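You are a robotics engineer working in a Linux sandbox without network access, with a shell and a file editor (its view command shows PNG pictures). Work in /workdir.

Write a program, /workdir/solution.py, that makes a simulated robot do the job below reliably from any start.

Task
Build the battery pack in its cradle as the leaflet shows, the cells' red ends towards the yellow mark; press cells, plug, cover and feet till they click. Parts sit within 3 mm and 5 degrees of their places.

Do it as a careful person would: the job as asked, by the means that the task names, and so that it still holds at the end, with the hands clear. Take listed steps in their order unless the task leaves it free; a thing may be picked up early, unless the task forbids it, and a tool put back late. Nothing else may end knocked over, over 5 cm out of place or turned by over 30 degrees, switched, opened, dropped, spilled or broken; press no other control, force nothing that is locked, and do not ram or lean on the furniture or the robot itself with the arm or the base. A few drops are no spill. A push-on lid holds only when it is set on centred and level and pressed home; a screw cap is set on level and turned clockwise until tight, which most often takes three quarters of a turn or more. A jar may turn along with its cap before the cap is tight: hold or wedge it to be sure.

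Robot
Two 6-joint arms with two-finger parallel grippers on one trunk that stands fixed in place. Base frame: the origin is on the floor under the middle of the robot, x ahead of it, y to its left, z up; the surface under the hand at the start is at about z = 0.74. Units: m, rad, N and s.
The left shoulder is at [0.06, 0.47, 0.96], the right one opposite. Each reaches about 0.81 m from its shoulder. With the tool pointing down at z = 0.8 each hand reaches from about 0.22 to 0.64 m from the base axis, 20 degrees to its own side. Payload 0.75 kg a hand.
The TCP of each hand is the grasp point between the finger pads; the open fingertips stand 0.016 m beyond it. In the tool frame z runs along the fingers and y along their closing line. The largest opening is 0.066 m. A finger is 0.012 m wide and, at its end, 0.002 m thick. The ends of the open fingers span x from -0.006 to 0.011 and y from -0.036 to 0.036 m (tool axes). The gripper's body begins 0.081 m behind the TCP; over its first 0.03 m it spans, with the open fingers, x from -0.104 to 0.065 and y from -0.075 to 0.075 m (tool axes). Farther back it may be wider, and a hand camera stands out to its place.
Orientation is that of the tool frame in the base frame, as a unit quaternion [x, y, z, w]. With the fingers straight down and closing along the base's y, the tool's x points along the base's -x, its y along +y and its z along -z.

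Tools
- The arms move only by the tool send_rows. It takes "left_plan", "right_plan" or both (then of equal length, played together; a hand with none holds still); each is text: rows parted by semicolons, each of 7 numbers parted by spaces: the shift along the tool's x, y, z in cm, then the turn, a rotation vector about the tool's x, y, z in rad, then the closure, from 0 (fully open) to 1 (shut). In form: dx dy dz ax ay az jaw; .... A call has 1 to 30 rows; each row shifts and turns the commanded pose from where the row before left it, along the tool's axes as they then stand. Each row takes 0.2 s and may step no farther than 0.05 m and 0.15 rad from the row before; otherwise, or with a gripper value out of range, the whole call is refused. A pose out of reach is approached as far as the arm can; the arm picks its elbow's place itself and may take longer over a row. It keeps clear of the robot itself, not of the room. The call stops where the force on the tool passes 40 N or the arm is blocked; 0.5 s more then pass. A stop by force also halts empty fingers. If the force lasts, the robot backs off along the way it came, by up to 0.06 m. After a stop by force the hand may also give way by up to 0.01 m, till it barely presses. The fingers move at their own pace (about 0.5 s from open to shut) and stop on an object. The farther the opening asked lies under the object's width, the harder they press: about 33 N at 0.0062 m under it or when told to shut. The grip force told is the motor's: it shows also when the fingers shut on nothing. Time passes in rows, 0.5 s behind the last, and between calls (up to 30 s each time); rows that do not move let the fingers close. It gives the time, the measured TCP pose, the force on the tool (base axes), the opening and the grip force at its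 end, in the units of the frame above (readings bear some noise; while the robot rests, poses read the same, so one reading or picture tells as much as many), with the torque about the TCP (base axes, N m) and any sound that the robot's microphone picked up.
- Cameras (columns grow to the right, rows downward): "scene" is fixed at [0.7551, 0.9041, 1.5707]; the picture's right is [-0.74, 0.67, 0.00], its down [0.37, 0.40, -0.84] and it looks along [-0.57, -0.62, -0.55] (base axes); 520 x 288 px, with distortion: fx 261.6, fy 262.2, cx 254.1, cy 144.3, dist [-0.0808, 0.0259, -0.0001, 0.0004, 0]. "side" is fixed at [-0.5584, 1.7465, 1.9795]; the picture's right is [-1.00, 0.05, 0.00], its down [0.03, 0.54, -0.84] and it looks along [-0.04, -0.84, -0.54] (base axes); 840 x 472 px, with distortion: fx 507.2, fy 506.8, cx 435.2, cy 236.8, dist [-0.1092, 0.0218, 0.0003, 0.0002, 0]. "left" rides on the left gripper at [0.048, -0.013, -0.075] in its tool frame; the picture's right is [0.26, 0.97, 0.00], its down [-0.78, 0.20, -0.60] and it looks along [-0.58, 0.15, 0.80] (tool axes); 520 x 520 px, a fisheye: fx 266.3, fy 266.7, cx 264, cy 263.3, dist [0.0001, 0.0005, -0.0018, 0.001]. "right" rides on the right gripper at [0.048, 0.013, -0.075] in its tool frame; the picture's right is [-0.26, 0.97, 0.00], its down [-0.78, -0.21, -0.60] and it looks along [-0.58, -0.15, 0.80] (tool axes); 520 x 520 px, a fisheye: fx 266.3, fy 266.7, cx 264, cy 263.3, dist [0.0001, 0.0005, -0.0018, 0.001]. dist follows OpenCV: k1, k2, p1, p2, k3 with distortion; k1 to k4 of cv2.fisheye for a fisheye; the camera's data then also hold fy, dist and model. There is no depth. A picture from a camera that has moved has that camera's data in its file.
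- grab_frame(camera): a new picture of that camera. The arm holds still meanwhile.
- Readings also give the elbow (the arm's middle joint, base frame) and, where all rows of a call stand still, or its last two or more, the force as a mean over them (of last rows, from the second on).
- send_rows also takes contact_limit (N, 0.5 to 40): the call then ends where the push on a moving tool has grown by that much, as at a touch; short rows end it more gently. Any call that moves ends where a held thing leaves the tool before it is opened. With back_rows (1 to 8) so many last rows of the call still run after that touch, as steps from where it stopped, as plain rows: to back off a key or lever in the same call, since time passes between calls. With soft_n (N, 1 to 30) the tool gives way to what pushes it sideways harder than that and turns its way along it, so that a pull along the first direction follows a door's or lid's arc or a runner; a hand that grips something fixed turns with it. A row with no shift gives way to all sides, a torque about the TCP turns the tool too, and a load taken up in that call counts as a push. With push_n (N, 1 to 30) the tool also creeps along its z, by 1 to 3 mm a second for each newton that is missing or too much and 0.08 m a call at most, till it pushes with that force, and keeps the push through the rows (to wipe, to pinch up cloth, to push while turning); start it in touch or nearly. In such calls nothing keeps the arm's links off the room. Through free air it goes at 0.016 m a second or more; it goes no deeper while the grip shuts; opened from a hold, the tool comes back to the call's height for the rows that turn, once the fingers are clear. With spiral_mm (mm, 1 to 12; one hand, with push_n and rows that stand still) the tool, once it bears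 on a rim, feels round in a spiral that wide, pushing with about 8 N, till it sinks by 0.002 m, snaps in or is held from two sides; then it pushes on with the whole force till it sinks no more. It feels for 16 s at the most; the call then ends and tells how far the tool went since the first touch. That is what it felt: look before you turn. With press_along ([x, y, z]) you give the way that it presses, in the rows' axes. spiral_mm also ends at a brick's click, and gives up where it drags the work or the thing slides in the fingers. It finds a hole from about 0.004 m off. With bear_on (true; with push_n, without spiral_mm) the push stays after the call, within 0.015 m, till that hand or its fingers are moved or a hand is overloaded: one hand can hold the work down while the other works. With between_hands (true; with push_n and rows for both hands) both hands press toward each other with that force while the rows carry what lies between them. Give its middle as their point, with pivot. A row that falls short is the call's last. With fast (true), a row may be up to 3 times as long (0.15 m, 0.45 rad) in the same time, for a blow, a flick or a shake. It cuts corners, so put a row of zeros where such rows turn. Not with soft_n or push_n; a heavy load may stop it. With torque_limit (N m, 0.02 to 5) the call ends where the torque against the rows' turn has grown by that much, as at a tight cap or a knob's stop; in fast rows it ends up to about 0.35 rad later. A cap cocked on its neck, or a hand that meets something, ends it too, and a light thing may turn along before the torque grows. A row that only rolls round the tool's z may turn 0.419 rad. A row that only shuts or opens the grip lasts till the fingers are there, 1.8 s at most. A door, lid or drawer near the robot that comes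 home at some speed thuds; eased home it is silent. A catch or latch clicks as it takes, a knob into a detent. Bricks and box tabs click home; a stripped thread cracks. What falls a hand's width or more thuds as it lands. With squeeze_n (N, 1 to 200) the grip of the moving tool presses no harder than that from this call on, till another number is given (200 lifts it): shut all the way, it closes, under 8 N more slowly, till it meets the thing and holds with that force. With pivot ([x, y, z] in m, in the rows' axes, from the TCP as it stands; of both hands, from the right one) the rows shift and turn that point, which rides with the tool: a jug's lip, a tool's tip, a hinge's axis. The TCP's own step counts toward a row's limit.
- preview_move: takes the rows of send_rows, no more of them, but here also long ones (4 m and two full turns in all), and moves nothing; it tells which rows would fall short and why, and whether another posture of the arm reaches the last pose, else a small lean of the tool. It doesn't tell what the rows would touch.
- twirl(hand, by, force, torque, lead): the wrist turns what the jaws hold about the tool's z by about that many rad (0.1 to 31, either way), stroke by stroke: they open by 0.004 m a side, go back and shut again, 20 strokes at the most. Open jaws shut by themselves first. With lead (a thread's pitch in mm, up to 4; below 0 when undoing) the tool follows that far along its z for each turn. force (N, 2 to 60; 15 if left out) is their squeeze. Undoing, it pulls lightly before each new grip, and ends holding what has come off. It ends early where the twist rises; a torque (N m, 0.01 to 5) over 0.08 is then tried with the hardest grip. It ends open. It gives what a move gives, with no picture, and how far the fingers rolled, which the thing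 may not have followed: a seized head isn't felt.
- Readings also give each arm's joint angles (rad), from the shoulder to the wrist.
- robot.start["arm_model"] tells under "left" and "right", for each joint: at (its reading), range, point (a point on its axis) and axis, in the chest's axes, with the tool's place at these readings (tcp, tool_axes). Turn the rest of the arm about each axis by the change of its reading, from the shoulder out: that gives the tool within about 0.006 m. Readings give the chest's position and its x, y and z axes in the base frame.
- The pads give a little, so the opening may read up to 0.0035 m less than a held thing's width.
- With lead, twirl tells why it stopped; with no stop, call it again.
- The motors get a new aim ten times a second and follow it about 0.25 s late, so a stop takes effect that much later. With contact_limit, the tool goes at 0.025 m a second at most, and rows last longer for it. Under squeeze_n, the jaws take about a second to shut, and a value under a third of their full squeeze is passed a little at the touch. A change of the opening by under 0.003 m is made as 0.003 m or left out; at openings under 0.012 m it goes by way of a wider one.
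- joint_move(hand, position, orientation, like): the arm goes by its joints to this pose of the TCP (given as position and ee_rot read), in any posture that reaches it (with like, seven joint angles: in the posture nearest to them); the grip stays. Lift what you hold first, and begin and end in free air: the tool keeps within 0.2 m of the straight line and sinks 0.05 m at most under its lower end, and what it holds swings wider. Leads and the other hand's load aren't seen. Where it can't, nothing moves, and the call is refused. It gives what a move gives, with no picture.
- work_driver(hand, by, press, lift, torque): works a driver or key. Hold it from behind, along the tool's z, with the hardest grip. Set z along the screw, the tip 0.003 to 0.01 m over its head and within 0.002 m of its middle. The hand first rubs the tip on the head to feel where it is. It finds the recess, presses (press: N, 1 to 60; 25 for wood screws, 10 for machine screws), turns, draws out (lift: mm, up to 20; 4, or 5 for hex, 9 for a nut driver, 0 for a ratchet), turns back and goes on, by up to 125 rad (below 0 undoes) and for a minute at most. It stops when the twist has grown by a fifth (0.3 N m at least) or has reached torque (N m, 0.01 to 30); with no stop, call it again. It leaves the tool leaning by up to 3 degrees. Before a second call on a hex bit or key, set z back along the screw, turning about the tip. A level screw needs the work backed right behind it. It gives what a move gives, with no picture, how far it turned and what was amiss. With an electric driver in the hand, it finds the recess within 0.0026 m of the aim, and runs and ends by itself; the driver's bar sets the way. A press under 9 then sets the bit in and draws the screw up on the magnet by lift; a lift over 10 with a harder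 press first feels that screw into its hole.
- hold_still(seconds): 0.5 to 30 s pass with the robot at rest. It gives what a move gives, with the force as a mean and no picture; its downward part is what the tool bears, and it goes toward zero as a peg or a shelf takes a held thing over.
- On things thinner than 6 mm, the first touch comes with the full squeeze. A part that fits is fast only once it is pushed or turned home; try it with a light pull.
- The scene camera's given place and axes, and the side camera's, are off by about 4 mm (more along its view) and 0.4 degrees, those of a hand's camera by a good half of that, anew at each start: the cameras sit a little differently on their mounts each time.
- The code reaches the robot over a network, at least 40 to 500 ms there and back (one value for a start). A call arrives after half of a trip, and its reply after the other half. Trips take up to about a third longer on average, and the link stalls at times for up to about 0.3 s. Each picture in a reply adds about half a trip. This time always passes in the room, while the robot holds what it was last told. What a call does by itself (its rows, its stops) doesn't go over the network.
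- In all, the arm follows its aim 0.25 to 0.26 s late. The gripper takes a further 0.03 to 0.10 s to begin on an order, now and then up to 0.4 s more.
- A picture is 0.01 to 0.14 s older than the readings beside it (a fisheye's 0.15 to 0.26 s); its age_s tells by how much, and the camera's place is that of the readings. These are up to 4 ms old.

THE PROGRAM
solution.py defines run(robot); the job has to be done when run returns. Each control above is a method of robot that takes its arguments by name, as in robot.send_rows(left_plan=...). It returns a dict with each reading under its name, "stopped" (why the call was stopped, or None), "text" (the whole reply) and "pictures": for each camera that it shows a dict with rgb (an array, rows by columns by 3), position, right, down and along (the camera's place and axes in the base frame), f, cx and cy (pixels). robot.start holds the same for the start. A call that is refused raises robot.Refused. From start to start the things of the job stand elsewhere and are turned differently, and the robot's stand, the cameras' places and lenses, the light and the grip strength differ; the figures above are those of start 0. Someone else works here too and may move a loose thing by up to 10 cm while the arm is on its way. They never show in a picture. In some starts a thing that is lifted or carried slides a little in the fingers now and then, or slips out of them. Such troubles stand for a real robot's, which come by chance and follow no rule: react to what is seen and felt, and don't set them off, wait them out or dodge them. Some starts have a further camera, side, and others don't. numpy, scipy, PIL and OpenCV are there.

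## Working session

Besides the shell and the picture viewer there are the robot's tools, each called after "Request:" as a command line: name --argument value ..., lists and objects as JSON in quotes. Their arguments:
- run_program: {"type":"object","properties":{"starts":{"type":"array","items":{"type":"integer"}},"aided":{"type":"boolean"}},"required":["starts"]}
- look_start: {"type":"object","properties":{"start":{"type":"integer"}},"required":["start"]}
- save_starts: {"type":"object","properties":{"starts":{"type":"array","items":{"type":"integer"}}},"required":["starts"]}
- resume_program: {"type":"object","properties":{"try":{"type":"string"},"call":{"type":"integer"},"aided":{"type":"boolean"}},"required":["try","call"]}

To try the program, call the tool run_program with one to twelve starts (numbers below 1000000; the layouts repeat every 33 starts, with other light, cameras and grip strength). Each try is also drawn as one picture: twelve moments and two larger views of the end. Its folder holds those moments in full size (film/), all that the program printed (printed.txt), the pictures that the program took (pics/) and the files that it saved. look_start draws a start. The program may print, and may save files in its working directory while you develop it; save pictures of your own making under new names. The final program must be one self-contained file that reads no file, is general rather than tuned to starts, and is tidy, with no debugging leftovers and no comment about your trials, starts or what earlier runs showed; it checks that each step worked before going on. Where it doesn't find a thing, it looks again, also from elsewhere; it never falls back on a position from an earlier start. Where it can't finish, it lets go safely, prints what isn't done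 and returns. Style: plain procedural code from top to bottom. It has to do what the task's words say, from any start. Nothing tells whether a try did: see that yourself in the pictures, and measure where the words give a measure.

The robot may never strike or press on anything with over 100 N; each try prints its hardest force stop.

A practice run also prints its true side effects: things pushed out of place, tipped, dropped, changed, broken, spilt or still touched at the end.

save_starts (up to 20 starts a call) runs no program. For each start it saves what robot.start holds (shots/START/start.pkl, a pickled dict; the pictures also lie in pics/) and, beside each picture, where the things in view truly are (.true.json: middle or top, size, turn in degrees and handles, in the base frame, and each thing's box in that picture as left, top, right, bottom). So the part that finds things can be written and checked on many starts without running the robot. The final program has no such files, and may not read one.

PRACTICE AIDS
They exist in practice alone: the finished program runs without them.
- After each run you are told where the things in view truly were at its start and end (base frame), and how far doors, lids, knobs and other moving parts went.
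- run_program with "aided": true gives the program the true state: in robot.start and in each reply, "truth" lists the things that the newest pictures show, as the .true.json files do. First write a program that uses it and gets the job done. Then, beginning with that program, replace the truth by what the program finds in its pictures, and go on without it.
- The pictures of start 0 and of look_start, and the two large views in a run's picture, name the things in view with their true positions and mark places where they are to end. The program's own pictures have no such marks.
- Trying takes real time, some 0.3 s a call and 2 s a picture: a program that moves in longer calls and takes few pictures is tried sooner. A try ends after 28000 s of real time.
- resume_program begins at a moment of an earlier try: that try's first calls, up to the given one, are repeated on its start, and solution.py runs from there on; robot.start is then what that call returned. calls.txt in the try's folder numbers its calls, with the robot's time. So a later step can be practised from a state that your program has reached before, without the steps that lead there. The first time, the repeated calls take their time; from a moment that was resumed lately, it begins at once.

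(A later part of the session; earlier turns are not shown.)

Request:
run_program --starts '[99,100,101,102,103,104,105,106,107,108,109,110]' --aided false

```text
start 99: the program ran to its end; ended at 784 s after 467 calls; force stops 0; side effects: none; picture: runs/030_start99/film.png
truly, at the start (base frame, m): battery shell middle [0.398, 0.11, 0.747], turned 3.0 degrees; protection board middle [0.388, -0.068, 0.753], turned -88.0 degrees; battery cell middle [0.566, -0.193, 0.749], turned 171.0 degrees; battery cell middle [0.542, -0.063, 0.754], turned -2.0 degrees; battery cell middle [0.565, -0.127, 0.749], turned -102.0 degrees; battery cell middle [0.43, -0.151, 0.752], turned -153.0 degrees; battery cell middle [0.303, -0.258, 0.749], turned -77.0 degrees; battery cell middle [0.411, -0.024, 0.749], turned -66.0 degrees; plug block middle [0.549, -0.521, 0.748], turned -95.0 degrees; battery cover middle [0.41, -0.347, 0.75], turned -86.0 degrees; rubber foot middle [0.436, -0.083, 0.746], turned -33.0 degrees; rubber foot middle [0.541, -0.271, 0.746], turned -122.0 degrees; cell holder middle [0.349, -0.07, 0.745], turned -88.0 degrees; laptop drive middle [0.492, 0.275, 0.795], turned -125.0 degrees; drive holder middle [0.492, 0.275, 0.753], turned -125.0 degrees; leaflet middle [0.734, -0.189, 0.873], turned -87.0 degrees
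truly, at the end (base frame, m): battery shell middle [0.492, -0.099, 0.753], turned -90.0 degrees; protection board middle [0.492, -0.091, 0.758], turned -90.0 degrees; battery cell middle [0.506, -0.02, 0.759], turned -90.0 degrees; battery cell middle [0.506, -0.09, 0.759], turned -90.0 degrees; battery cell middle [0.477, -0.16, 0.758], turned -89.0 degrees; battery cell middle [0.506, -0.16, 0.758], turned -90.0 degrees; battery cell middle [0.477, -0.09, 0.759], turned -90.0 degrees; battery cell middle [0.477, -0.02, 0.759], turned -89.0 degrees; plug block middle [0.492, -0.21, 0.759], turned -90.0 degrees; battery cover middle [0.492, -0.09, 0.763], turned 90.0 degrees; rubber foot middle [0.492, -0.168, 0.777], turned 90.0 degrees; rubber foot middle [0.492, -0.012, 0.777], turned -90.0 degrees; green network lead middle [0.466, 0.415, 0.743]; dusty fan middle [0.447, -0.57, 0.746], turned -78.0 degrees; laptop drive middle [0.492, 0.275, 0.795], turned -125.0 degrees; drive holder middle [0.492, 0.275, 0.753], turned -125.0 degrees
S1116112 sh- anchor spiral sh+ ce+ ce+ ce+ ce+ ce+ ce+ bo+ pl+ co+ fo+ fo+ clicks 10 cpu 106

start 100: the program ran to its end; ended at 795 s after 455 calls; force stops 0; side effects: none; picture: runs/030_start100/film.png
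truly, at the start (base frame, m): battery shell middle [0.51, 0.307, 0.747], turned 8.0 degrees; protection board middle [0.389, 0.042, 0.753], turned -89.0 degrees; battery cell middle [0.474, 0.083, 0.755], turned 110.0 degrees; battery cell middle [0.34, 0.169, 0.752], turned -127.0 degrees; battery cell middle [0.48, -0.012, 0.755], turned -127.0 degrees; battery cell middle [0.546, 0.081, 0.753], turned 151.0 degrees; battery cell middle [0.345, -0.312, 0.749], turned -49.0 degrees; battery cell middle [0.344, -0.059, 0.753], turned -179.0 degrees; plug block middle [0.665, -0.259, 0.748], turned -136.0 degrees; battery cover middle [0.441, -0.163, 0.75], turned -3.0 degrees; rubber foot middle [0.429, -0.07, 0.746], turned 1.0 degrees; rubber foot middle [0.584, -0.056, 0.746], turned -75.0 degrees; cell holder middle [0.35, 0.041, 0.745], turned -89.0 degrees; laptop drive middle [0.492, 0.425, 0.795], turned -125.0 degrees; drive holder middle [0.492, 0.425, 0.753], turned -125.0 degrees; dusty fan middle [0.447, -0.42, 0.746], turned -78.0 degrees
truly, at the end (base frame, m): battery shell middle [0.491, 0.05, 0.753], turned -90.0 degrees; protection board middle [0.491, 0.059, 0.758], turned -90.0 degrees; battery cell middle [0.506, 0.059, 0.758], turned -90.0 degrees; battery cell middle [0.477, 0.059, 0.758], turned -90.0 degrees; battery cell middle [0.477, 0.129, 0.758], turned -91.0 degrees; battery cell middle [0.506, 0.129, 0.759], turned -90.0 degrees; battery cell middle [0.506, -0.011, 0.758], turned -91.0 degrees; battery cell middle [0.477, -0.011, 0.758], turned -90.0 degrees; plug block middle [0.491, -0.06, 0.759], turned -90.0 degrees; battery cover middle [0.491, 0.059, 0.763], turned 90.0 degrees; rubber foot middle [0.492, -0.019, 0.777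], turned 90.0 degrees; rubber foot middle [0.491, 0.137, 0.777], turned 91.0 degrees; laptop drive middle [0.492, 0.425, 0.795], turned -125.0 degrees; dusty fan middle [0.447, -0.42, 0.746], turned -78.0 degrees; thumb nut middle [0.49, -0.548, 0.781], turned -90.0 degrees; drive holder middle [0.492, 0.425, 0.753], turned -125.0 degrees
S1116112 sh+ ce+ ce+ ce+ ce+ ce+ ce+ anchor spiral bo+ pl+ co+ fo+ slip fo+ clicks 10 cpu 102

start 101: the program ran to its end; ended at 920 s after 489 calls; force stops 1, the hardest at 40 N; side effects: none; picture: runs/030_start101/film.png
truly, at the start (base frame, m): battery shell middle [0.458, 0.277, 0.747], turned -162.0 degrees; protection board middle [0.363, 0.043, 0.753], turned -88.0 degrees; battery cell middle [0.3, 0.252, 0.749], turned -107.0 degrees; battery cell middle [0.305, 0.046, 0.753], turned -161.0 degrees; battery cell middle [0.28, -0.267, 0.749], turned -81.0 degrees; battery cell middle [0.432, 0.08, 0.753], turned -168.0 degrees; battery cell middle [0.486, -0.014, 0.755], turned 106.0 degrees; battery cell middle [0.548, 0.069, 0.753], turned 138.0 degrees; plug block middle [0.48, -0.328, 0.748], turned 129.0 degrees; battery cover middle [0.43, -0.2, 0.75], turned 10.0 degrees; rubber foot middle [0.362, -0.282, 0.746], turned -141.0 degrees; rubber foot middle [0.577, -0.238, 0.746], turned 159.0 degrees; cell holder middle [0.324, 0.041, 0.745], turned -88.0 degrees; laptop drive middle [0.492, 0.425, 0.795], turned -125.0 degrees; drive holder middle [0.492, 0.425, 0.753], turned -125.0 degrees; dusty fan middle [0.447, -0.42, 0.746], turned -78.0 degrees
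truly, at the end (base frame, m): battery shell middle [0.493, 0.05, 0.753], turned -90.0 degrees; battery cell middle [0.478, 0.129, 0.758], turned -90.0 degrees; battery cell middle [0.507, 0.059, 0.758], turned -90.0 degrees; battery cell middle [0.478, -0.011, 0.758], turned -90.0 degrees; battery cell middle [0.507, -0.011, 0.758], turned -90.0 degrees; battery cell middle [0.507, 0.129, 0.758], turned -90.0 degrees; plug block middle [0.493, -0.06, 0.759], turned -90.0 degrees; battery cover middle [0.493, 0.059, 0.763], turned -90.0 degrees; rubber foot middle [0.493, -0.019, 0.777], turned 90.0 degrees; rubber foot middle [0.493, 0.137, 0.777], turned -90.0 degrees; laptop drive middle [0.492, 0.425, 0.795], turned -125.0 degrees; dusty fan middle [0.447, -0.42, 0.746], turned -78.0 degrees; thumb nut middle [0.49, -0.548, 0.781], turned -90.0 degrees; drive holder middle [0.492, 0.425, 0.753], turned -125.0 degrees; green network lead middle [0.466, 0.565, 0.743]; clamp bar middle [0.49, -0.578, 0.777], turned -90.0 degrees
S1116112 sh+ ce+ ce+ ce+ ce+ ce+ anchor spiral ce+ bo+ anchor spiral pl+ anchor spiral anchor spiral co+ fo+ fo+ clicks 10 cpu 102

start 102: the program ran to its end; ended at 1098 s after 543 calls; force stops 0; side effects: none; picture: runs/030_start102/film.png
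truly, at the start (base frame, m): battery shell middle [0.492, 0.146, 0.747], turned 15.0 degrees; protection board middle [0.409, -0.112, 0.753], turned -92.0 degrees; battery cell middle [0.435, -0.135, 0.749], turned -116.0 degrees; battery cell middle [0.552, 0.064, 0.749], turned -180.0 degrees; battery cell middle [0.614, -0.101, 0.749], turned -101.0 degrees; battery cell middle [0.376, 0.048, 0.749], turned 0.0 degrees; battery cell middle [0.494, -0.071, 0.754], turned 21.0 degrees; battery cell middle [0.35, -0.013, 0.753], turned -22.0 degrees; plug block middle [0.542, -0.405, 0.748], turned 50.0 degrees; battery cover middle [0.456, -0.296, 0.75], turned 0.0 degrees; rubber foot middle [0.674, -0.38, 0.746], turned -89.0 degrees; rubber foot middle [0.363, -0.434, 0.746], turned -162.0 degrees; cell holder middle [0.371, -0.111, 0.745], turned -92.0 degrees; laptop drive middle [0.542, 0.275, 0.795], turned -125.0 degrees; drive holder middle [0.542, 0.275, 0.753], turned -125.0 degrees
truly, at the end (base frame, m): battery shell middle [0.543, -0.099, 0.753], turned -90.0 degrees; protection board middle [0.543, -0.091, 0.758], turned -90.0 degrees; battery cell middle [0.528, -0.09, 0.758], turned -90.0 degrees; battery cell middle [0.528, -0.16, 0.758], turned -89.0 degrees; battery cell middle [0.528, -0.02, 0.758], turned -90.0 degrees; battery cell middle [0.557, -0.16, 0.759], turned -90.0 degrees; battery cell middle [0.557, -0.09, 0.758], turned -90.0 degrees; battery cell middle [0.557, -0.02, 0.758], turned -90.0 degrees; plug block middle [0.543, -0.21, 0.759], turned -90.0 degrees; battery cover middle [0.543, -0.09, 0.763], turned -90.0 degrees; rubber foot middle [0.543, -0.012, 0.777], turned 90.0 degrees; rubber foot middle [0.543, -0.168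, 0.777], turned 90.0 degrees; green network lead middle [0.515, 0.415, 0.743]; dusty fan middle [0.497, -0.57, 0.746], turned -78.0 degrees; laptop drive middle [0.542, 0.275, 0.795], turned -125.0 degrees; drive holder middle [0.542, 0.275, 0.753], turned -125.0 degrees
S1116112 anchor spiral anchor spiral sh- anchor spiral sh+ ce+ ce+ ce+ ce+ ce+ ce- ce+ bo+ anchor spiral pl+ anchor spiral co+ fo+ POP tips+ fo+ clicks 10 cpu 102

start 103: the program ran to its end; ended at 980 s after 466 calls; force stops 1, the hardest at 40 N; side effects: none; picture: runs/030_start103/film.png
truly, at the start (base frame, m): battery shell middle [0.443, 0.293, 0.747], turned -8.0 degrees; protection board middle [0.367, 0.046, 0.753], turned -91.0 degrees; battery cell middle [0.484, 0.117, 0.755], turned 53.0 degrees; battery cell middle [0.415, 0.176, 0.749], turned 114.0 degrees; battery cell middle [0.459, 0.009, 0.755], turned 61.0 degrees; battery cell middle [0.298, 0.049, 0.753], turned -151.0 degrees; battery cell middle [0.382, -0.304, 0.749], turned -86.0 degrees; battery cell middle [0.588, -0.002, 0.749], turned 81.0 degrees; plug block middle [0.469, -0.253, 0.748], turned 61.0 degrees; battery cover middle [0.398, -0.158, 0.75], turned -2.0 degrees; rubber foot middle [0.578, -0.147, 0.746], turned -71.0 degrees; rubber foot middle [0.598, -0.106, 0.746], turned 21.0 degrees; cell holder middle [0.328, 0.047, 0.745], turned -91.0 degrees; laptop drive middle [0.492, 0.425, 0.795], turned -125.0 degrees; drive holder middle [0.492, 0.425, 0.753], turned -125.0 degrees; dusty fan middle [0.447, -0.42, 0.746], turned -78.0 degrees
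truly, at the end (base frame, m): battery shell middle [0.492, 0.051, 0.753], turned -90.0 degrees; protection board middle [0.492, 0.06, 0.758], turned -90.0 degrees; battery cell middle [0.506, 0.06, 0.758], turned -90.0 degrees; battery cell middle [0.506, 0.13, 0.758], turned -90.0 degrees; battery cell middle [0.477, 0.13, 0.758], turned -90.0 degrees; battery cell middle [0.477, 0.06, 0.758], turned -90.0 degrees; battery cell middle [0.477, -0.01, 0.759], turned -90.0 degrees; battery cell middle [0.506, -0.01, 0.758], turned -90.0 degrees; plug block middle [0.492, -0.06, 0.759], turned -90.0 degrees; battery cover middle [0.492, 0.06, 0.763], turned 90.0 degrees; rubber foot middle [0.492, -0.018, 0.777], turned -90.0 degrees; rubber foot middle [0.491, 0.138, 0.777], turned -90.0 degrees; laptop drive middle [0.492, 0.425, 0.795], turned -125.0 degrees; dusty fan middle [0.447, -0.42, 0.746], turned -78.0 degrees; thumb nut middle [0.49, -0.548, 0.781], turned -90.0 degrees; drive holder middle [0.492, 0.425, 0.753], turned -125.0 degrees
S1116112 sh+ ce+ ce+ ce+ ce+ ce+ ce+ bo+ anchor spiral pl+ anchor spiral co+ fo+ fo+ clicks 10 cpu 101

start 104: the program ran to its end; ended at 1038 s after 579 calls; force stops 0; side effects: none; picture: runs/030_start104/film.png
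truly, at the start (base frame, m): battery shell middle [0.392, 0.139, 0.747], turned -11.0 degrees; protection board middle [0.381, -0.068, 0.753], turned -86.0 degrees; battery cell middle [0.504, -0.154, 0.755], turned -64.0 degrees; battery cell middle [0.304, 0.027, 0.755], turned 43.0 degrees; battery cell middle [0.43, -0.183, 0.749], turned 98.0 degrees; battery cell middle [0.327, -0.171, 0.753], turned 98.0 degrees; battery cell middle [0.551, -0.034, 0.753], turned 148.0 degrees; battery cell middle [0.579, -0.115, 0.749], turned 132.0 degrees; plug block middle [0.457, -0.488, 0.748], turned -62.0 degrees; battery cover middle [0.433, -0.329, 0.75], turned 7.0 degrees; rubber foot middle [0.577, -0.184, 0.746], turned 1.0 degrees; rubber foot middle [0.376, -0.251, 0.746], turned 17.0 degrees; cell holder middle [0.342, -0.071, 0.745], turned -86.0 degrees; laptop drive middle [0.492, 0.275, 0.795], turned -125.0 degrees; drive holder middle [0.492, 0.275, 0.753], turned -125.0 degrees; leaflet middle [0.763, -0.139, 0.873], turned -102.0 degrees
truly, at the end (base frame, m): battery shell middle [0.492, -0.1, 0.756], turned -89.0 degrees; protection board middle [0.492, -0.092, 0.761], turned -89.0 degrees; battery cell middle [0.477, -0.091, 0.763], turned -89.0 degrees; battery cell middle [0.505, -0.021, 0.759], turned -89.0 degrees; battery cell middle [0.506, -0.091, 0.759], turned -89.0 degrees; battery cell middle [0.507, -0.161, 0.76], turned -89.0 degrees; battery cell middle [0.478, -0.161, 0.763], turned -89.0 degrees; battery cell middle [0.476, -0.021, 0.762], turned -89.0 degrees; battery cover middle [0.492, -0.091, 0.766], turned -89.0 degrees; rubber foot middle [0.493, -0.013, 0.78], turned 90.0 degrees; green network lead middle [0.466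, 0.415, 0.743]; dusty fan middle [0.447, -0.57, 0.746], turned -78.0 degrees; laptop drive middle [0.492, 0.275, 0.795], turned -125.0 degrees; drive holder middle [0.492, 0.275, 0.753], turned -125.0 degrees; green plug middle [0.542, 0.461, 0.746], turned -90.0 degrees; green plug middle [0.542, 0.369, 0.746], turned -90.0 degrees
S1116112 anchor spiral anchor spiral anchor spiral anchor spiral S1116112 sh- anchor spiral anchor spiral anchor spiral sh+ ce+ ce+ ce+ ce+ ce+ ce+ bo+ anchor spiral pl+ co+ fo+ fo+ clicks 10 cpu 124

start 105: the program ran to its end; ended at 888 s after 478 calls; force stops 0; side effects: none; picture: runs/030_start105/film.png
truly, at the start (base frame, m): battery shell middle [0.48, 0.218, 0.747], turned 2.0 degrees; protection board middle [0.367, -0.029, 0.753], turned -96.0 degrees; battery cell middle [0.404, 0.288, 0.749], turned -21.0 degrees; battery cell middle [0.423, 0.116, 0.749], turned 130.0 degrees; battery cell middle [0.505, 0.035, 0.755], turned 54.0 degrees; battery cell middle [0.585, -0.039, 0.749], turned -14.0 degrees; battery cell middle [0.304, -0.028, 0.754], turned 136.0 degrees; battery cell middle [0.359, 0.138, 0.749], turned -52.0 degrees; plug block middle [0.365, -0.282, 0.748], turned 87.0 degrees; battery cover middle [0.555, -0.2, 0.75], turned -2.0 degrees; rubber foot middle [0.465, -0.395, 0.746], turned 139.0 degrees; rubber foot middle [0.343, -0.209, 0.746], turned -51.0 degrees; cell holder middle [0.329, -0.025, 0.745], turned -96.0 degrees; laptop drive middle [0.492, 0.375, 0.795], turned -125.0 degrees
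truly, at the end (base frame, m): battery shell middle [0.492, 0.0, 0.753], turned -90.0 degrees; protection board middle [0.492, 0.008, 0.758], turned -90.0 degrees; battery cell middle [0.477, 0.009, 0.759], turned -91.0 degrees; battery cell middle [0.507, 0.009, 0.759], turned -90.0 degrees; battery cell middle [0.477, -0.061, 0.758], turned -90.0 degrees; battery cell middle [0.478, 0.079, 0.758], turned -91.0 degrees; battery cell middle [0.506, -0.061, 0.758], turned -90.0 degrees; battery cell middle [0.507, 0.079, 0.759], turned -91.0 degrees; plug block middle [0.492, -0.111, 0.759], turned -90.0 degrees; battery cover middle [0.492, 0.009, 0.763], turned 90.0 degrees; rubber foot middle [0.492, 0.087, 0.777], turned 90.0 degrees; rubber foot middle [0.492, -0.069, 0.777], turned 90.0 degrees; dusty fan middle [0.447, -0.47, 0.746], turned -78.0 degrees; laptop drive middle [0.492, 0.375, 0.795], turned -125.0 degrees; green network lead middle [0.465, 0.515, 0.743]; drive holder middle [0.492, 0.375, 0.753], turned -125.0 degrees
S1116112 S1116112 sh+ ce+ ce+ ce+ ce+ ce+ ce+ bo+ pl+ co+ fo+ fo+ clicks 10 cpu 123

start 106: the program ran to its end; ended at 1396 s after 692 calls; force stops 1, the hardest at 40 N; side effects: none; picture: runs/030_start106/film.png
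truly, at the start (base frame, m): battery shell middle [0.432, 0.21, 0.747], turned 1.0 degrees; protection board middle [0.373, -0.046, 0.753], turned -96.0 degrees; battery cell middle [0.523, -0.009, 0.755], turned -120.0 degrees; battery cell middle [0.487, -0.305, 0.749], turned -24.0 degrees; battery cell middle [0.363, 0.135, 0.749], turned 32.0 degrees; battery cell middle [0.454, -0.019, 0.755], turned -108.0 degrees; battery cell middle [0.44, 0.082, 0.753], turned -175.0 degrees; battery cell middle [0.501, -0.107, 0.755], turned 120.0 degrees; plug block middle [0.587, -0.357, 0.748], turned 153.0 degrees; battery cover middle [0.387, -0.236, 0.75], turned -2.0 degrees; rubber foot middle [0.344, -0.328, 0.746], turned -101.0 degrees; rubber foot middle [0.413, -0.352, 0.746], turned -160.0 degrees; cell holder middle [0.334, -0.042, 0.745], turned -96.0 degrees; laptop drive middle [0.492, 0.325, 0.795], turned -125.0 degrees; dusty fan middle [0.447, -0.52, 0.746], turned -78.0 degrees
truly, at the end (base frame, m): battery shell middle [0.489, -0.05, 0.757], turned -89.0 degrees; protection board middle [0.49, -0.042, 0.761], turned -89.0 degrees; battery cell middle [0.475, 0.029, 0.764], turned -89.0 degrees; battery cell middle [0.476, -0.111, 0.763], turned -89.0 degrees; battery cell middle [0.503, 0.029, 0.76], turned -89.0 degrees; battery cell middle [0.504, -0.041, 0.76], turned -88.0 degrees; battery cell middle [0.505, -0.111, 0.76], turned -89.0 degrees; battery cell middle [0.475, -0.041, 0.763], turned -89.0 degrees; plug block middle [0.587, -0.357, 0.748], turned 153.0 degrees; battery cover middle [0.387, -0.236, 0.75], turned -2.0 degrees; rubber foot middle [0.344, -0.328, 0.746], turned -101.0 degrees; rubber foot middle [0.413,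 -0.352, 0.746], turned -160.0 degrees; laptop drive middle [0.492, 0.325, 0.795], turned -125.0 degrees; drive holder middle [0.492, 0.325, 0.753], turned -125.0 degrees; leaflet middle [0.722, -0.033, 0.873], turned -92.0 degrees; green plug middle [0.542, 0.419, 0.746], turned -90.0 degrees
Traceback (most recent call last):
  File "solution.py", line 2096, in run
    try: _run(robot)
         ~~~~^^^^^^^
  File "solution.py", line 1957, in run
    if not install(kind, seats):
           ~~~~~~~^^^^^^^^^^^^^
  File "solution.py", line 1945, in install
    look_around()
    ~~~~~~~~~~~^^
  File "solution.py", line 1523, in look_around
    survey(overview())
    ~~~~~~^^^^^^^^^^^^
  File "solution.py", line 2083, in survey
    if CUR['surveys'] > LIMIT[1]: raise Exception('too many surveys')
                                  ^^^^^^^^^^^^^^^^^^^^^^^^^^^^^^^^^^^
Exception: too many surveys
S1116112 anchor spiral anchor spiral anchor spiral anchor spiral S1116112 sh- sh+ ce+ ce+ ce+ ce+ ce+ anchor spiral anchor spiral ce+ anchor spiral bo- S1116012 close- S1116012 close- S1116012 close- S1116012 close- S1116012 close- S1116012 close- S1116012 close- S1116012 clicks 6 cpu 201

start 107: the program ran to its end; ended at 1076 s after 558 calls; force stops 0; side effects: none; picture: runs/030_start107/film.png
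truly, at the start (base frame, m): battery shell middle [0.466, 0.287, 0.747], turned 161.0 degrees; protection board middle [0.383, 0.06, 0.753], turned -93.0 degrees; battery cell middle [0.428, 0.018, 0.749], turned 110.0 degrees; battery cell middle [0.327, -0.195, 0.749], turned -167.0 degrees; battery cell middle [0.444, 0.102, 0.754], turned 168.0 degrees; battery cell middle [0.51, -0.031, 0.755], turned -91.0 degrees; battery cell middle [0.516, 0.131, 0.755], turned 108.0 degrees; battery cell middle [0.56, 0.048, 0.749], turned -129.0 degrees; plug block middle [0.569, -0.029, 0.748], turned 33.0 degrees; battery cover middle [0.434, -0.12, 0.75], turned -3.0 degrees; rubber foot middle [0.538, -0.275, 0.746], turned 140.0 degrees; rubber foot middle [0.55, -0.192, 0.746], turned 32.0 degrees; cell holder middle [0.344, 0.062, 0.745], turned -93.0 degrees; laptop drive middle [0.492, 0.425, 0.795], turned -125.0 degrees; drive holder middle [0.492, 0.425, 0.753], turned -125.0 degrees; leaflet middle [0.721, 0.001, 0.873], turned -93.0 degrees
truly, at the end (base frame, m): battery shell middle [0.493, 0.049, 0.753], turned -90.0 degrees; protection board middle [0.493, 0.059, 0.758], turned -90.0 degrees; battery cell middle [0.478, 0.128, 0.758], turned -90.0 degrees; battery cell middle [0.478, -0.012, 0.758], turned -89.0 degrees; battery cell middle [0.507, 0.128, 0.758], turned -90.0 degrees; battery cell middle [0.507, -0.012, 0.758], turned -89.0 degrees; battery cell middle [0.507, 0.058, 0.758], turned -91.0 degrees; battery cell middle [0.478, 0.058, 0.759], turned -91.0 degrees; plug block middle [0.493, -0.061, 0.759], turned -90.0 degrees; battery cover middle [0.493, 0.058, 0.763], turned 90.0 degrees; rubber foot middle [0.492, 0.136, 0.777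], turned 90.0 degrees; rubber foot middle [0.493, -0.02, 0.777], turned 90.0 degrees; laptop drive middle [0.492, 0.425, 0.795], turned -125.0 degrees; dusty fan middle [0.447, -0.42, 0.746], turned -78.0 degrees; thumb nut middle [0.49, -0.548, 0.781], turned -90.0 degrees; drive holder middle [0.492, 0.425, 0.753], turned -125.0 degrees
S1116112 sh+ ce+ ce+ ce+ ce+ ce+ tips- ce- ce+ bo+ pl+ anchor spiral co+ fo+ fo+ clicks 10 cpu 126

start 108: the program ran to its end; ended at 771 s after 398 calls; force stops 0; side effects: none; picture: runs/030_start108/film.png
truly, at the start (base frame, m): battery shell middle [0.393, 0.338, 0.747], turned -12.0 degrees; protection board middle [0.312, 0.112, 0.753], turned -92.0 degrees; battery cell middle [0.526, 0.181, 0.749], turned 77.0 degrees; battery cell middle [0.397, 0.137, 0.754], turned -156.0 degrees; battery cell middle [0.352, 0.084, 0.749], turned 50.0 degrees; battery cell middle [0.399, 0.245, 0.749], turned 9.0 degrees; battery cell middle [0.322, -0.227, 0.749], turned 78.0 degrees; battery cell middle [0.545, -0.023, 0.749], turned 54.0 degrees; plug block middle [0.474, -0.194, 0.748], turned -79.0 degrees; battery cover middle [0.359, -0.124, 0.75], turned -6.0 degrees; rubber foot middle [0.364, 0.0, 0.746], turned 2.0 degrees; rubber foot middle [0.568, 0.079, 0.746], turned -66.0 degrees; dusty fan middle [0.397, -0.37, 0.746], turned -78.0 degrees; cell holder middle [0.273, 0.113, 0.745], turned -92.0 degrees; thumb nut middle [0.44, -0.498, 0.781], turned -90.0 degrees; leaflet middle [0.714, 0.071, 0.873], turned -91.0 degrees
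truly, at the end (base frame, m): battery shell middle [0.442, 0.099, 0.753], turned -90.0 degrees; protection board middle [0.443, 0.108, 0.758], turned -90.0 degrees; battery cell middle [0.428, 0.108, 0.759], turned -91.0 degrees; battery cell middle [0.457, 0.108, 0.758], turned -91.0 degrees; battery cell middle [0.457, 0.178, 0.758], turned -90.0 degrees; battery cell middle [0.457, 0.038, 0.758], turned -91.0 degrees; battery cell middle [0.428, 0.178, 0.759], turned -91.0 degrees; plug block middle [0.443, -0.011, 0.759], turned -90.0 degrees; battery cover middle [0.442, 0.108, 0.763], turned -90.0 degrees; rubber foot middle [0.442, 0.186, 0.777], turned -90.0 degrees; rubber foot middle [0.443, 0.03, 0.777], turned -90.0 degrees; laptop drive middle [0.442, 0.475, 0.795], turned -125.0 degrees; thumb nut middle [0.44, -0.498, 0.781], turned -90.0 degrees; dusty fan middle [0.397, -0.37, 0.746], turned -78.0 degrees; clamp bar middle [0.44, -0.528, 0.777], turned -90.0 degrees; thumb nut middle [0.44, -0.558, 0.781], turned -90.0 degrees
S1116112 sh+ S1116112 ce+ ce+ ce+ ce+ ce+ ce+ bo+ pl+ co+ fo+ fo+ clicks 10 cpu 96

start 109: the program ran to its end; ended at 789 s after 425 calls; force stops 0; side effects: none; picture: runs/030_start109/film.png
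truly, at the start (base frame, m): battery shell middle [0.43, 0.274, 0.747], turned -12.0 degrees; protection board middle [0.346, 0.05, 0.753], turned -89.0 degrees; battery cell middle [0.342, 0.167, 0.753], turned 94.0 degrees; battery cell middle [0.298, 0.109, 0.753], turned 1.0 degrees; battery cell middle [0.376, -0.192, 0.749], turned -134.0 degrees; battery cell middle [0.447, 0.08, 0.755], turned 157.0 degrees; battery cell middle [0.533, -0.014, 0.749], turned -120.0 degrees; battery cell middle [0.446, -0.034, 0.755], turned 102.0 degrees; plug block middle [0.326, -0.119, 0.748], turned 124.0 degrees; battery cover middle [0.478, -0.299, 0.75], turned 13.0 degrees; rubber foot middle [0.47, -0.115, 0.746], turned 91.0 degrees; rubber foot middle [0.241, -0.133, 0.746], turned -55.0 degrees; cell holder middle [0.307, 0.049, 0.745], turned -89.0 degrees; laptop drive middle [0.442, 0.425, 0.795], turned -125.0 degrees; drive holder middle [0.442, 0.425, 0.753], turned -125.0 degrees; leaflet middle [0.707, 0.116, 0.873], turned -82.0 degrees
truly, at the end (base frame, m): battery shell middle [0.441, 0.051, 0.753], turned -90.0 degrees; protection board middle [0.441, 0.059, 0.758], turned 90.0 degrees; battery cell middle [0.456, 0.13, 0.759], turned -91.0 degrees; battery cell middle [0.456, 0.06, 0.758], turned -90.0 degrees; battery cell middle [0.427, -0.01, 0.759], turned -89.0 degrees; battery cell middle [0.456, -0.01, 0.758], turned -89.0 degrees; plug block middle [0.441, -0.06, 0.759], turned -90.0 degrees; battery cover middle [0.441, 0.06, 0.763], turned -90.0 degrees; rubber foot middle [0.441, -0.018, 0.777], turned 90.0 degrees; rubber foot middle [0.442, 0.138, 0.777], turned 90.0 degrees; laptop drive middle [0.442, 0.425, 0.795], turned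 -125.0 degrees; dusty fan middle [0.397, -0.42, 0.746], turned -78.0 degrees; thumb nut middle [0.44, -0.548, 0.781], turned -90.0 degrees; drive holder middle [0.442, 0.425, 0.753], turned -125.0 degrees; clamp bar middle [0.44, -0.578, 0.777], turned -90.0 degrees; green network lead middle [0.416, 0.565, 0.743]
S1116112 sh+ ce+ ce+ ce+ ce+ ce+ ce+ anchor spiral bo+ pl+ anchor spiral co+ fo+ fo+ clicks 10 cpu 95

start 110: the program ran to its end; ended at 911 s after 518 calls; force stops 1, the hardest at 40 N; side effects: none; picture: runs/030_start110/film.png
truly, at the start (base frame, m): battery shell middle [0.556, 0.183, 0.747], turned 12.0 degrees; protection board middle [0.426, -0.045, 0.753], turned -98.0 degrees; battery cell middle [0.606, -0.032, 0.752], turned -10.0 degrees; battery cell middle [0.538, -0.012, 0.755], turned 78.0 degrees; battery cell middle [0.516, -0.085, 0.755], turned 166.0 degrees; battery cell middle [0.478, 0.057, 0.749], turned -122.0 degrees; battery cell middle [0.407, -0.162, 0.753], turned -62.0 degrees; battery cell middle [0.44, -0.391, 0.749], turned -160.0 degrees; plug block middle [0.634, -0.187, 0.748], turned 176.0 degrees; battery cover middle [0.441, -0.278, 0.75], turned 9.0 degrees; rubber foot middle [0.544, -0.369, 0.746], turned -36.0 degrees; rubber foot middle [0.33, -0.361, 0.746], turned -121.0 degrees; dusty fan middle [0.497, -0.52, 0.746], turned -78.0 degrees; cell holder middle [0.387, -0.039, 0.745], turned -98.0 degrees; thumb nut middle [0.54, -0.648, 0.781], turned -90.0 degrees; clamp bar middle [0.54, -0.678, 0.777], turned -90.0 degrees
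truly, at the end (base frame, m): battery shell middle [0.542, -0.049, 0.753], turned -90.0 degrees; protection board middle [0.541, -0.04, 0.758], turned -90.0 degrees; battery cell middle [0.527, -0.04, 0.759], turned -90.0 degrees; battery cell middle [0.556, -0.111, 0.758], turned -89.0 degrees; battery cell middle [0.556, -0.041, 0.759], turned -89.0 degrees; battery cell middle [0.556, 0.029, 0.758], turned -90.0 degrees; battery cell middle [0.527, 0.03, 0.758], turned -90.0 degrees; battery cell middle [0.527, -0.11, 0.758], turned -90.0 degrees; plug block middle [0.541, -0.16, 0.759], turned -90.0 degrees; battery cover middle [0.542, -0.04, 0.763], turned -90.0 degrees; rubber foot middle [0.542, -0.118, 0.777], turned 90.0 degrees; rubber foot middle [0.542, 0.038, 0.777], turned 90.0 degrees; green network lead middle [0.516, 0.465, 0.743]; dusty fan middle [0.497, -0.52, 0.746], turned -78.0 degrees; laptop drive middle [0.542, 0.325, 0.795], turned -125.0 degrees; drive holder middle [0.542, 0.325, 0.753], turned -125.0 degrees
S1116112 anchor spiral sh+ S1116112 ce+ ce+ ce+ ce+ ce+ tips+ ce+ bo+ pl+ anchor spiral co+ fo+ fo+ clicks 10 cpu 125
```

```bash
cd /workdir; for s in 104 106; do echo == $s; awk '/PLAN shell/{p=1} /PLAN cell.*seat/{if(p) exit} p' runs/030_start$s/notes.txt | grep -v "SAID\|ANCHOR\| track" | cut -c1-150; done
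```

```text
== 104
[175|21] PLAN shell left spot cost 5.3 lean 0 0 from [385.3 141.  739.5] to [510. 120. 740.]
[187|22]  settle [2.1 1.5 0.9] [-0.2 -0.2 -0.1]
[189|23]  settle [-0.1 -0.6 -0.9] [-0.   0.1  0.2]
[192|23]  settle [-0.7 -0.3 -0.5] [ 0.1  0.3 -0.2]
[194|24]  grip True [ 1.5  0.3  0.9  0.2 -0.4  0.1] [(179, 0.96), (178, 0.95)] w 57.5
[194|24] TAKE True [-4.5 -0.2  1.4  4.2 -0.3  2.8]
[198|25]  grip True [ 0.5  0.   0.  -0.1  0.   0. ] [(178, 0.95), (179, 0.95)] w 57.5
[206|26] PLAN shell left seat0 cost 4.2 lean 29 29 from [510.5 117.4 740.1] to [493.1 -91.3 745.1]
[216|27]  settle [-1.   0.6 -0.3] [0.2 0.4 0. ]
[217|28]  settle [-0.1 -0.2 -0. ] [-0.3  0.1 -0.2]
[219|28]  settle [-0.  -0.3  1.1] [-0.1  0.   0. ]
[221|29]  grip True [ 0.3 -0.2 -0.2  0.3 -0.2  0.1] [(190, 0.96), (190, 0.96)] w 57.5
[221|29] TAKE True [-55.3   0.3   6.  -63.5   0.3   2.9]
[232|30]  grip True [-0.   0.  -0.2  0.1  0.2  0. ] [(191, 0.96), (191, 0.96)] w 57.5
[232|30]  station [-0.4 -0.8  0.  -0.   0.  -0.1] play [0. 0. 0.] [(51, 1.0)]
[234|30]  settle [-0.9  1.4 -1.5] [0.3 0.  0.1]
[234|31]  grip True [ 0.  0. -0.  0.  0. -0.] [(188, 0.95), (188, 0.95)] w 57.5
[234|31]  station [ 0.  -1.2  0.4 -0.  -0.  -0.1] play [0. 0. 0.] [(92, 0.98)]
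[235|31]  settle [ 0.2  0.4 -2.1] [ 0.4  0.3 -0.1]
[238|31]   push 3 [2.9 1.5 5.4] 7.4
[239|31]   push 8 [4.8 1.  1.8] 10.2
[257|31]   push spiral [ 4.5 -5.8  2.2] 0
[258|31]   push 3 [ 5.1 -5.6  0.7] 5.5
[259|31]   push 8 [ 5.5 -5.   0.8] 11.7
[262|31] LOWER False clicks 0
[262|32]  grip True [-0.6  1.   2.4 -0.2 -0.8  0.9] [(156, 0.96), (152, 0.94)] w 57.5
[262|32]  station [-0.3 -1.   0.5 -0.   0.1 -0.1] play [0. 0. 0.] [(59, 0.91)]
[263|32]  settle [ 0.3  0.2 -0.2] [-0.3  0.1  0. ]
[263|33]  grip True [-0.   0.   0.1  0.  -0.1  0. ] [(153, 0.95), (154, 0.96)] w 57.5
[263|33]  station [-0.6 -1.1  0.3 -0.1 -0.  -0.2] play [0. 0. 0.] [(93, 0.95)]
[268|33]  settle [-0.1  0.1 -1. ] [-0. -0.  0.]
[271|33]   push 3 [2.3 1.2 5.6] 5.7
[273|33]   push 8 [2.1 1.  4.9] 6.8
[290|33]   push spiral [3.2 1.8 3.4] 0
[292|33]   push 3 [3.8 1.8 3.3] 6.7
[293|33]   push 8 [4.1 1.7 3.5] 13.1
[295|33] LOWER False clicks 0
[295|34]  grip True [-0.  -0.5  0.2 -0.   0.  -0.5] [(151, 0.93), (151, 0.93)] w 57.5
[295|34]  station [-0.1 -0.9  1.  -0.   0.1 -0.1] play [0. 0. 0.] [(51, 0.53)]
[296|34]  settle [-1.1  0.5 -2. ] [ 0.   0.2 -0.1]
[296|35]  grip True [-0.   0.  -0.1  0.   0.   0. ] [(156, 0.96), (156, 0.96)] w 57.5
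[296|35]  station [-0.1 -1.   1.1 -0.  -0.  -0.1] play [0. 0. 0.] [(91, 0.97)]
[299|35]  settle [-0.2 -0.6  1.6] [0.1 0.1 0.3]
[302|35]   push 3 [-0.1  0.6  1.5] 9.2
[303|35]   push 8 [-0.2  0.4  1.3] 14.7
[321|35]   push spiral [-2.2 -2.9  4.3] 0
[322|35]   push 3 [-1.6 -2.4  4.4] 6.8
[323|35]   push 8 [-1.2 -2.1  4.4] 11.8
[326|35] LOWER False clicks 0
[326|36]  grip True [ 0.6  2.3 -2.6  0.3  2.3  2.1] [(54, 0.28), (196, 0.98)] w 57.8
[326|36]  station [-0.6 -2.   0.7 -0.1 -0.1 -0.3] play [0. 0. 0.] [(89, 0.91)]
[327|36]  settle [0.4 0.8 0.6] [ 0.2  0.2 -0.2]
[327|37]  grip True [-0.   0.   0.   0.1 -0.   0. ] [(190, 0.95), (190, 0.95)] w 57.8
[327|37]  station [-0.1 -0.8  0.  -0.   0.1 -0.1] play [0. 0. 0.] [(50, 1.0)]
[330|37]  settle [-0.   0.4 -1.5] [-0.1  0.   0. ]
[333|37]   push 3 [1.7 1.  5.5] 7.3
[335|37]   push 8 [1.3 0.2 2.5] 11.4
[352|37]   push spiral [-0.6 -3.9  3.5] 0
[354|37]   push 3 [ 0.6 -3.9  3.9] 7.4
[355|37]   push 8 [ 0.7 -3.8  3.7] 15.0
[357|37] LOWER False clicks 0
[369|38]  grip True [ 0.  -0.2  0.3  0.3 -0.2 -0.2] [(186, 0.95), (186, 0.95)] w 57.5
[372|38]   push 2.0 [-206.8   17.8   -3.4] 6.4
[396|47] SURVEY 1116112
[418|47] PUT shell False
[418|47] PLAN shell left seat0 cost 4.2 lean 29 29 from [510.3 115.8 739.4] to [493.1 -91.3 745.1]
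[428|48]  settle [-0.4  0.  -0.9] [0.1 0.4 0. ]
[429|49]  settle [-0.7 -0.2  0.3] [-0.   0.4  0. ]
[434|49]  settle [ 0.8 -1.1  1.4] [-0.  -0.5 -0.4]
[437|50]  grip True [ 0.5 -0.4  0.9 -0.  -0.3 -0.1] [(189, 0.96), (189, 0.96)] w 57.5
[437|50] TAKE True [-54.6   0.3   5.8 -62.8   0.3   2.6]
[448|51]  grip True [-0.   0.  -0.2  0.   0.2  0. ] [(191, 0.97), (191, 0.97)] w 57.5
[448|51]  station [-0.5 -0.4  0.7 -0.  -0.   0. ] play [0. 0. 0.] [(56, 0.97)]
[449|51]  settle [ 1.3 -0.6  1.7] [ 0.1 -0.5  0.1]
[449|52]  grip True [ 0. -0.  0. -0. -0. -0.] [(189, 0.96), (189, 0.96)] w 57.5
[449|52]  station [ 0.2 -0.9  0.8 -0.1 -0.  -0.2] play [0. 0. 0.] [(95, 0.92)]
[455|52]  settle [ 0.5 -1.   2.7] [-0.1 -0.2 -0.1]
[458|52]   push 3 [2.6 1.5 4.7] 8.4
[459|52]   push 8 [3.6 0.6 1. ] 10.7
[477|52]   push spiral [1.4 1.2 1.6] 0
[478|52]   push 3 [2.4 2.1 0.8] 7.7
[480|52]   push 8 [4.1 2.6 0.7] 15.8
[482|52] LOWER False clicks 0
[482|53]  grip True [-0.4  0.1  2.2 -0.1 -0.8  0.1] [(187, 0.95), (151, 0.92)] w 57.5
[482|53]  station [ 0.2 -0.9  0.7 -0.  -0.1 -0.1] play [0. 0. 0.] [(93, 0.93)]
[483|53]  settle [2.  0.6 1.2] [ 0.1 -0.3  0.3]
[483|54]  grip True [ 0.1  0.   0.1  0.1  0.1 -0. ] [(155, 0.95), (155, 0.95)] w 57.5
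[483|54]  station [-0.  -0.9  1.1 -0.   0.  -0.2] play [0. 0. 0.] [(93, 0.93)]
[488|54]  settle [-0.7 -0.4 -1.6] [-0.   0.2 -0.2]
[491|54]   push 3 [1.9 2.4 6. ] 3.9
[492|54]   push 8 [2.9 2.8 6.1] 9.2
[510|54]   push spiral [ 3.7 -2.6 -1. ] 0
[511|54]   push 3 [ 4.5 -2.3 -0.6] 5.6
[512|54]   push 8 [ 4.5 -2.3 -0.5] 7.3
[514|54] LOWER False clicks 0
[514|55]  grip True [ 0.  -0.3  3.6 -0.1 -3.  -0.2] [(104, 0.64), (149, 0.97)] w 57.5
[514|55]  station [-0.5 -1.5  0.4 -0.   0.1 -0.1] play [0. 0. 0.] [(54, 0.9)]
[516|55]  settle [1.5 0.9 1.6] [-0.3 -0.1 -0.2]
[516|56]  grip True [-0.   0.  -0.   0.1 -0.   0. ] [(148, 0.96), (148, 0.96)] w 57.5
[516|56]  station [-0.4 -0.8  0.9 -0.   0.  -0.1] play [0. 0. 0.] [(91, 0.97)]
[520|56]  settle [-0.2 -0.4  1.6] [0.  0.1 0.1]
[523|56]   push 3 [0.2 0.  1.6] 8.1
[525|56]   push 8 [0.2 0.2 1.5] 15.4
[542|56]   push spiral [-0.  -0.3  1. ] 0
[544|56]   push 3 [0.1 0.  0.9] 11.0
[545|56]   push 8 [0.1 0.1 0.7] 13.7
[545|56] LOWER True clicks 0
[554|57]  station [-0.1 -0.1  1.  -0.1 -0.1  0. ] play [0. 0. 0.] [(164, 0.99)]
[554|57]  offset [ 0.3  0.4 -0.  -0.5  0.  -0.3] 238 0.92
[554|57] HOME True True
[554|57] PUT shell True
== 106
[259|31] PLAN shell left seat0 cost 3.9 lean 35 36 from [431.3 201.2 741. ] to [495.6 -50.9 744.7]
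[277|32]  settle [-0.8  0.2 -1.1] [-0.2  0.4 -0. ]
[279|33]  settle [ 0.  -0.1 -0.3] [-0.1 -0.1  0.2]
[284|33]  settle [ 1.5 -0.8  2.1] [-0.  -0.3 -0.1]
[287|34]  grip True [-0.3  0.2  0.4 -0.2 -0.3  0.5] [(196, 0.99), (195, 0.99)] w 57.3
[287|34] TAKE True [-54.3   0.2   7.5 -62.1   0.2   3.5]
[298|35]  grip True [ 0.1  0.1 -0.2 -0.1  0.1  0.1] [(196, 0.99), (196, 0.99)] w 57.3
[298|35]  station [ 0.4 -0.9 -0.3 -0.  -0.  -0.1] play [0. 0. 0.] [(58, 1.0)]
[299|35]  settle [1.4 1.5 2.1] [-0.  -0.4 -0. ]
[299|36]  grip True [ 0.  0. -0. -0. -0. -0.] [(196, 0.99), (196, 0.99)] w 57.3
[299|36]  station [ 1.1 -0.9  1.4 -0.1 -0.2 -0.2] play [0. 0. 0.] [(113, 0.99)]
[301|36]  settle [ 0.6 -0.2 -0.1] [-0. -0.  0.]
[304|36]   push 3 [4.5 1.3 6.3] 8.6
[305|36]   push 8 [ 5.7 -0.7  2.1] 11.3
[322|36]   push spiral [5.6 1.8 2.5] 0
[324|36]   push 3 [6.1 2.6 2.8] 8.6
[325|36]   push 8 [6.2 2.9 2.9] 16.3
[327|36] LOWER False clicks 0
[327|37]  grip True [-0.4  0.2  0.9  0.3  0.1  0.2] [(189, 0.96), (190, 0.97)] w 57.3
[327|37]  station [ 1.2 -1.   1.4 -0.1 -0.2 -0.2] play [0. 0. 0.] [(111, 0.97)]
[329|37]  settle [ 0.3 -0.9 -1.2] [-0.2 -0.2  0.1]
[329|38]  grip True [ 0.  0.  0.  0. -0.  0.] [(194, 0.99), (193, 0.98)] w 57.3
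[329|38]  station [ 0.3 -1.8  0.4 -0.  -0.2 -0.1] play [0. 0. 0.] [(111, 0.97)]
[331|38]  settle [0.3 0.5 1.1] [-0.1 -0.2 -0.3]
[334|38]   push 3 [1.2 0.8 2.8] 10.4
[335|38]   push 8 [1.1 0.7 2.9] 16.9
[353|38]   push spiral [1.9 8.  3.4] 0
[354|38]   push 3 [3.1 8.7 4.1] 8.5
[356|38]   push 8 [3.6 8.7 4.3] 14.3
[358|38] LOWER False clicks 0
[358|39]  grip True [ 3.  -1.8  0.3 -0.  -0.3 -1.6] [(51, 0.26), (193, 0.99)] w 57.3
[358|39]  station [ 1.2 -1.5  1.2 -0.1 -0.2 -0.2] play [0. 0. 0.] [(92, 0.97)]
[359|39]  settle [-0.8  0.9 -1.2] [0.1 0.2 0.2]
[359|40]  grip True [ 0. -0. -0. -0.  0. -0.] [(195, 1.0), (195, 1.0)] w 57.3
[359|40]  station [ 1.  -1.4  2.  -0.1 -0.1 -0.4] play [0. 0. 0.] [(108, 0.96)]
[362|40]  settle [0.3 0.6 0.6] [-0.   0.2  0.2]
[366|40]   push 3 [4.3 1.3 5.2] 8.9
[367|40]   push 8 [5.6 0.4 1.5] 11.5
[385|40]   push spiral [ 1.4 -0.7  2.3] 0
[386|40]   push 3 [ 2.5 -0.3  2.9] 9.2
[387|40]   push 8 [3.  0.2 3. ] 19.7
[389|40] LOWER False clicks 0
[389|41]  grip True [-0.   0.1  0.4  0.1 -0.2  0.1] [(194, 1.0), (194, 1.0)] w 57.3
[389|41]  station [ 0.7 -1.4  0.3 -0.1  0.  -0.1] play [0. 0. 0.] [(66, 0.82)]
[390|41]  settle [-0.2 -0.2 -0.7] [-0.  -0.2  0. ]
[390|42]  grip True [ 0.  -0.  -0.  -0.1 -0.   0. ] [(193, 0.99), (193, 0.99)] w 57.3
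[390|42]  station [ 0.9 -1.4  0.7 -0.1 -0.1 -0.2] play [0. 0. 0.] [(108, 0.97)]
[394|42]  settle [ 0.4  0.1 -0.5] [-0.2 -0.  -0.1]
[397|42]   push 3 [0.7 0.  2.6] 10.8
[398|42]   push 8 [ 0.7 -0.   2.9] 16.9
[409|42]   FELT stopped in row 2 (left hand): the force on the tool passed its limit at 40 N (the readings are from after the stop); the commanded pos
[410|42]   push spiral [-1.  -2.3  5. ] 0
[411|42]   push 3 [-0.3 -2.5  5.5] 11.0
[413|42]   push 8 [-0.5 -2.6  5.5] 18.1
[415|42] LOWER False clicks 0
[426|43]  grip True [ 1.   2.4 -1.9  0.1  1.4  2.1] [(52, 0.27), (195, 1.0)] w 57.4
[429|43]   push 2.0 [-249.9  -67.6   -3.9] 8.3
[453|52] SURVEY 1116112
[473|52] PUT shell False
[473|52] PLAN shell left seat0 cost 3.9 lean 35 36 from [431.4 200.7 742.5] to [495.6 -50.9 744.7]
[483|53]  settle [ 1.  -0.7  0.3] [0.1 0.2 0.5]
[485|54]  settle [-0.2 -0.7 -0.3] [-0.2  0.  -0.1]
[490|54]  settle [ 0.9 -1.   1.6] [ 0.3 -0.3 -0.4]
[493|55]  grip True [ 0.1  0.7 -0.1 -0.2 -0.3  0.9] [(196, 1.0), (196, 1.0)] w 57.3
[493|55] TAKE True [-55.    0.1   7.5 -62.9   0.3   3.5]
[504|56]  grip True [ 0.2  0.1 -0.1 -0.1  0.1  0. ] [(196, 1.0), (196, 1.0)] w 57.3
[504|56]  station [ 0.3 -0.6 -0.2 -0.  -0.  -0. ] play [0. 0. 0.] [(54, 0.98)]
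[505|56]  settle [ 0.2 -0.1  2. ] [-0.1 -0.2 -0.2]
[505|57]  grip True [-0.   0.  -0.   0.1  0.  -0. ] [(196, 1.0), (196, 1.0)] w 57.3
[505|57]  station [ 1.2 -0.9  1.5 -0.  -0.1 -0.1] play [0. 0. 0.] [(112, 0.97)]
[511|57]  settle [-0.4 -0.6 -0.1] [-0.  -0.2  0.1]
[514|57]   push 3 [ 0.5 -0.1  3.9] 11.7
[515|57]   push 8 [ 0.1 -1.3  0.6] 12.8
[515|57] LOWER True clicks 0
[525|58]  station [0.4 0.1 0.7 0.  0.  0. ] play [0. 0. 0.] [(166, 0.98)]
[525|58]  offset [ 0.3 -0.3 -0.1 -0.4  0.  -0.1] 251 0.94
[525|58] HOME True True
[525|58] PUT shell True
```

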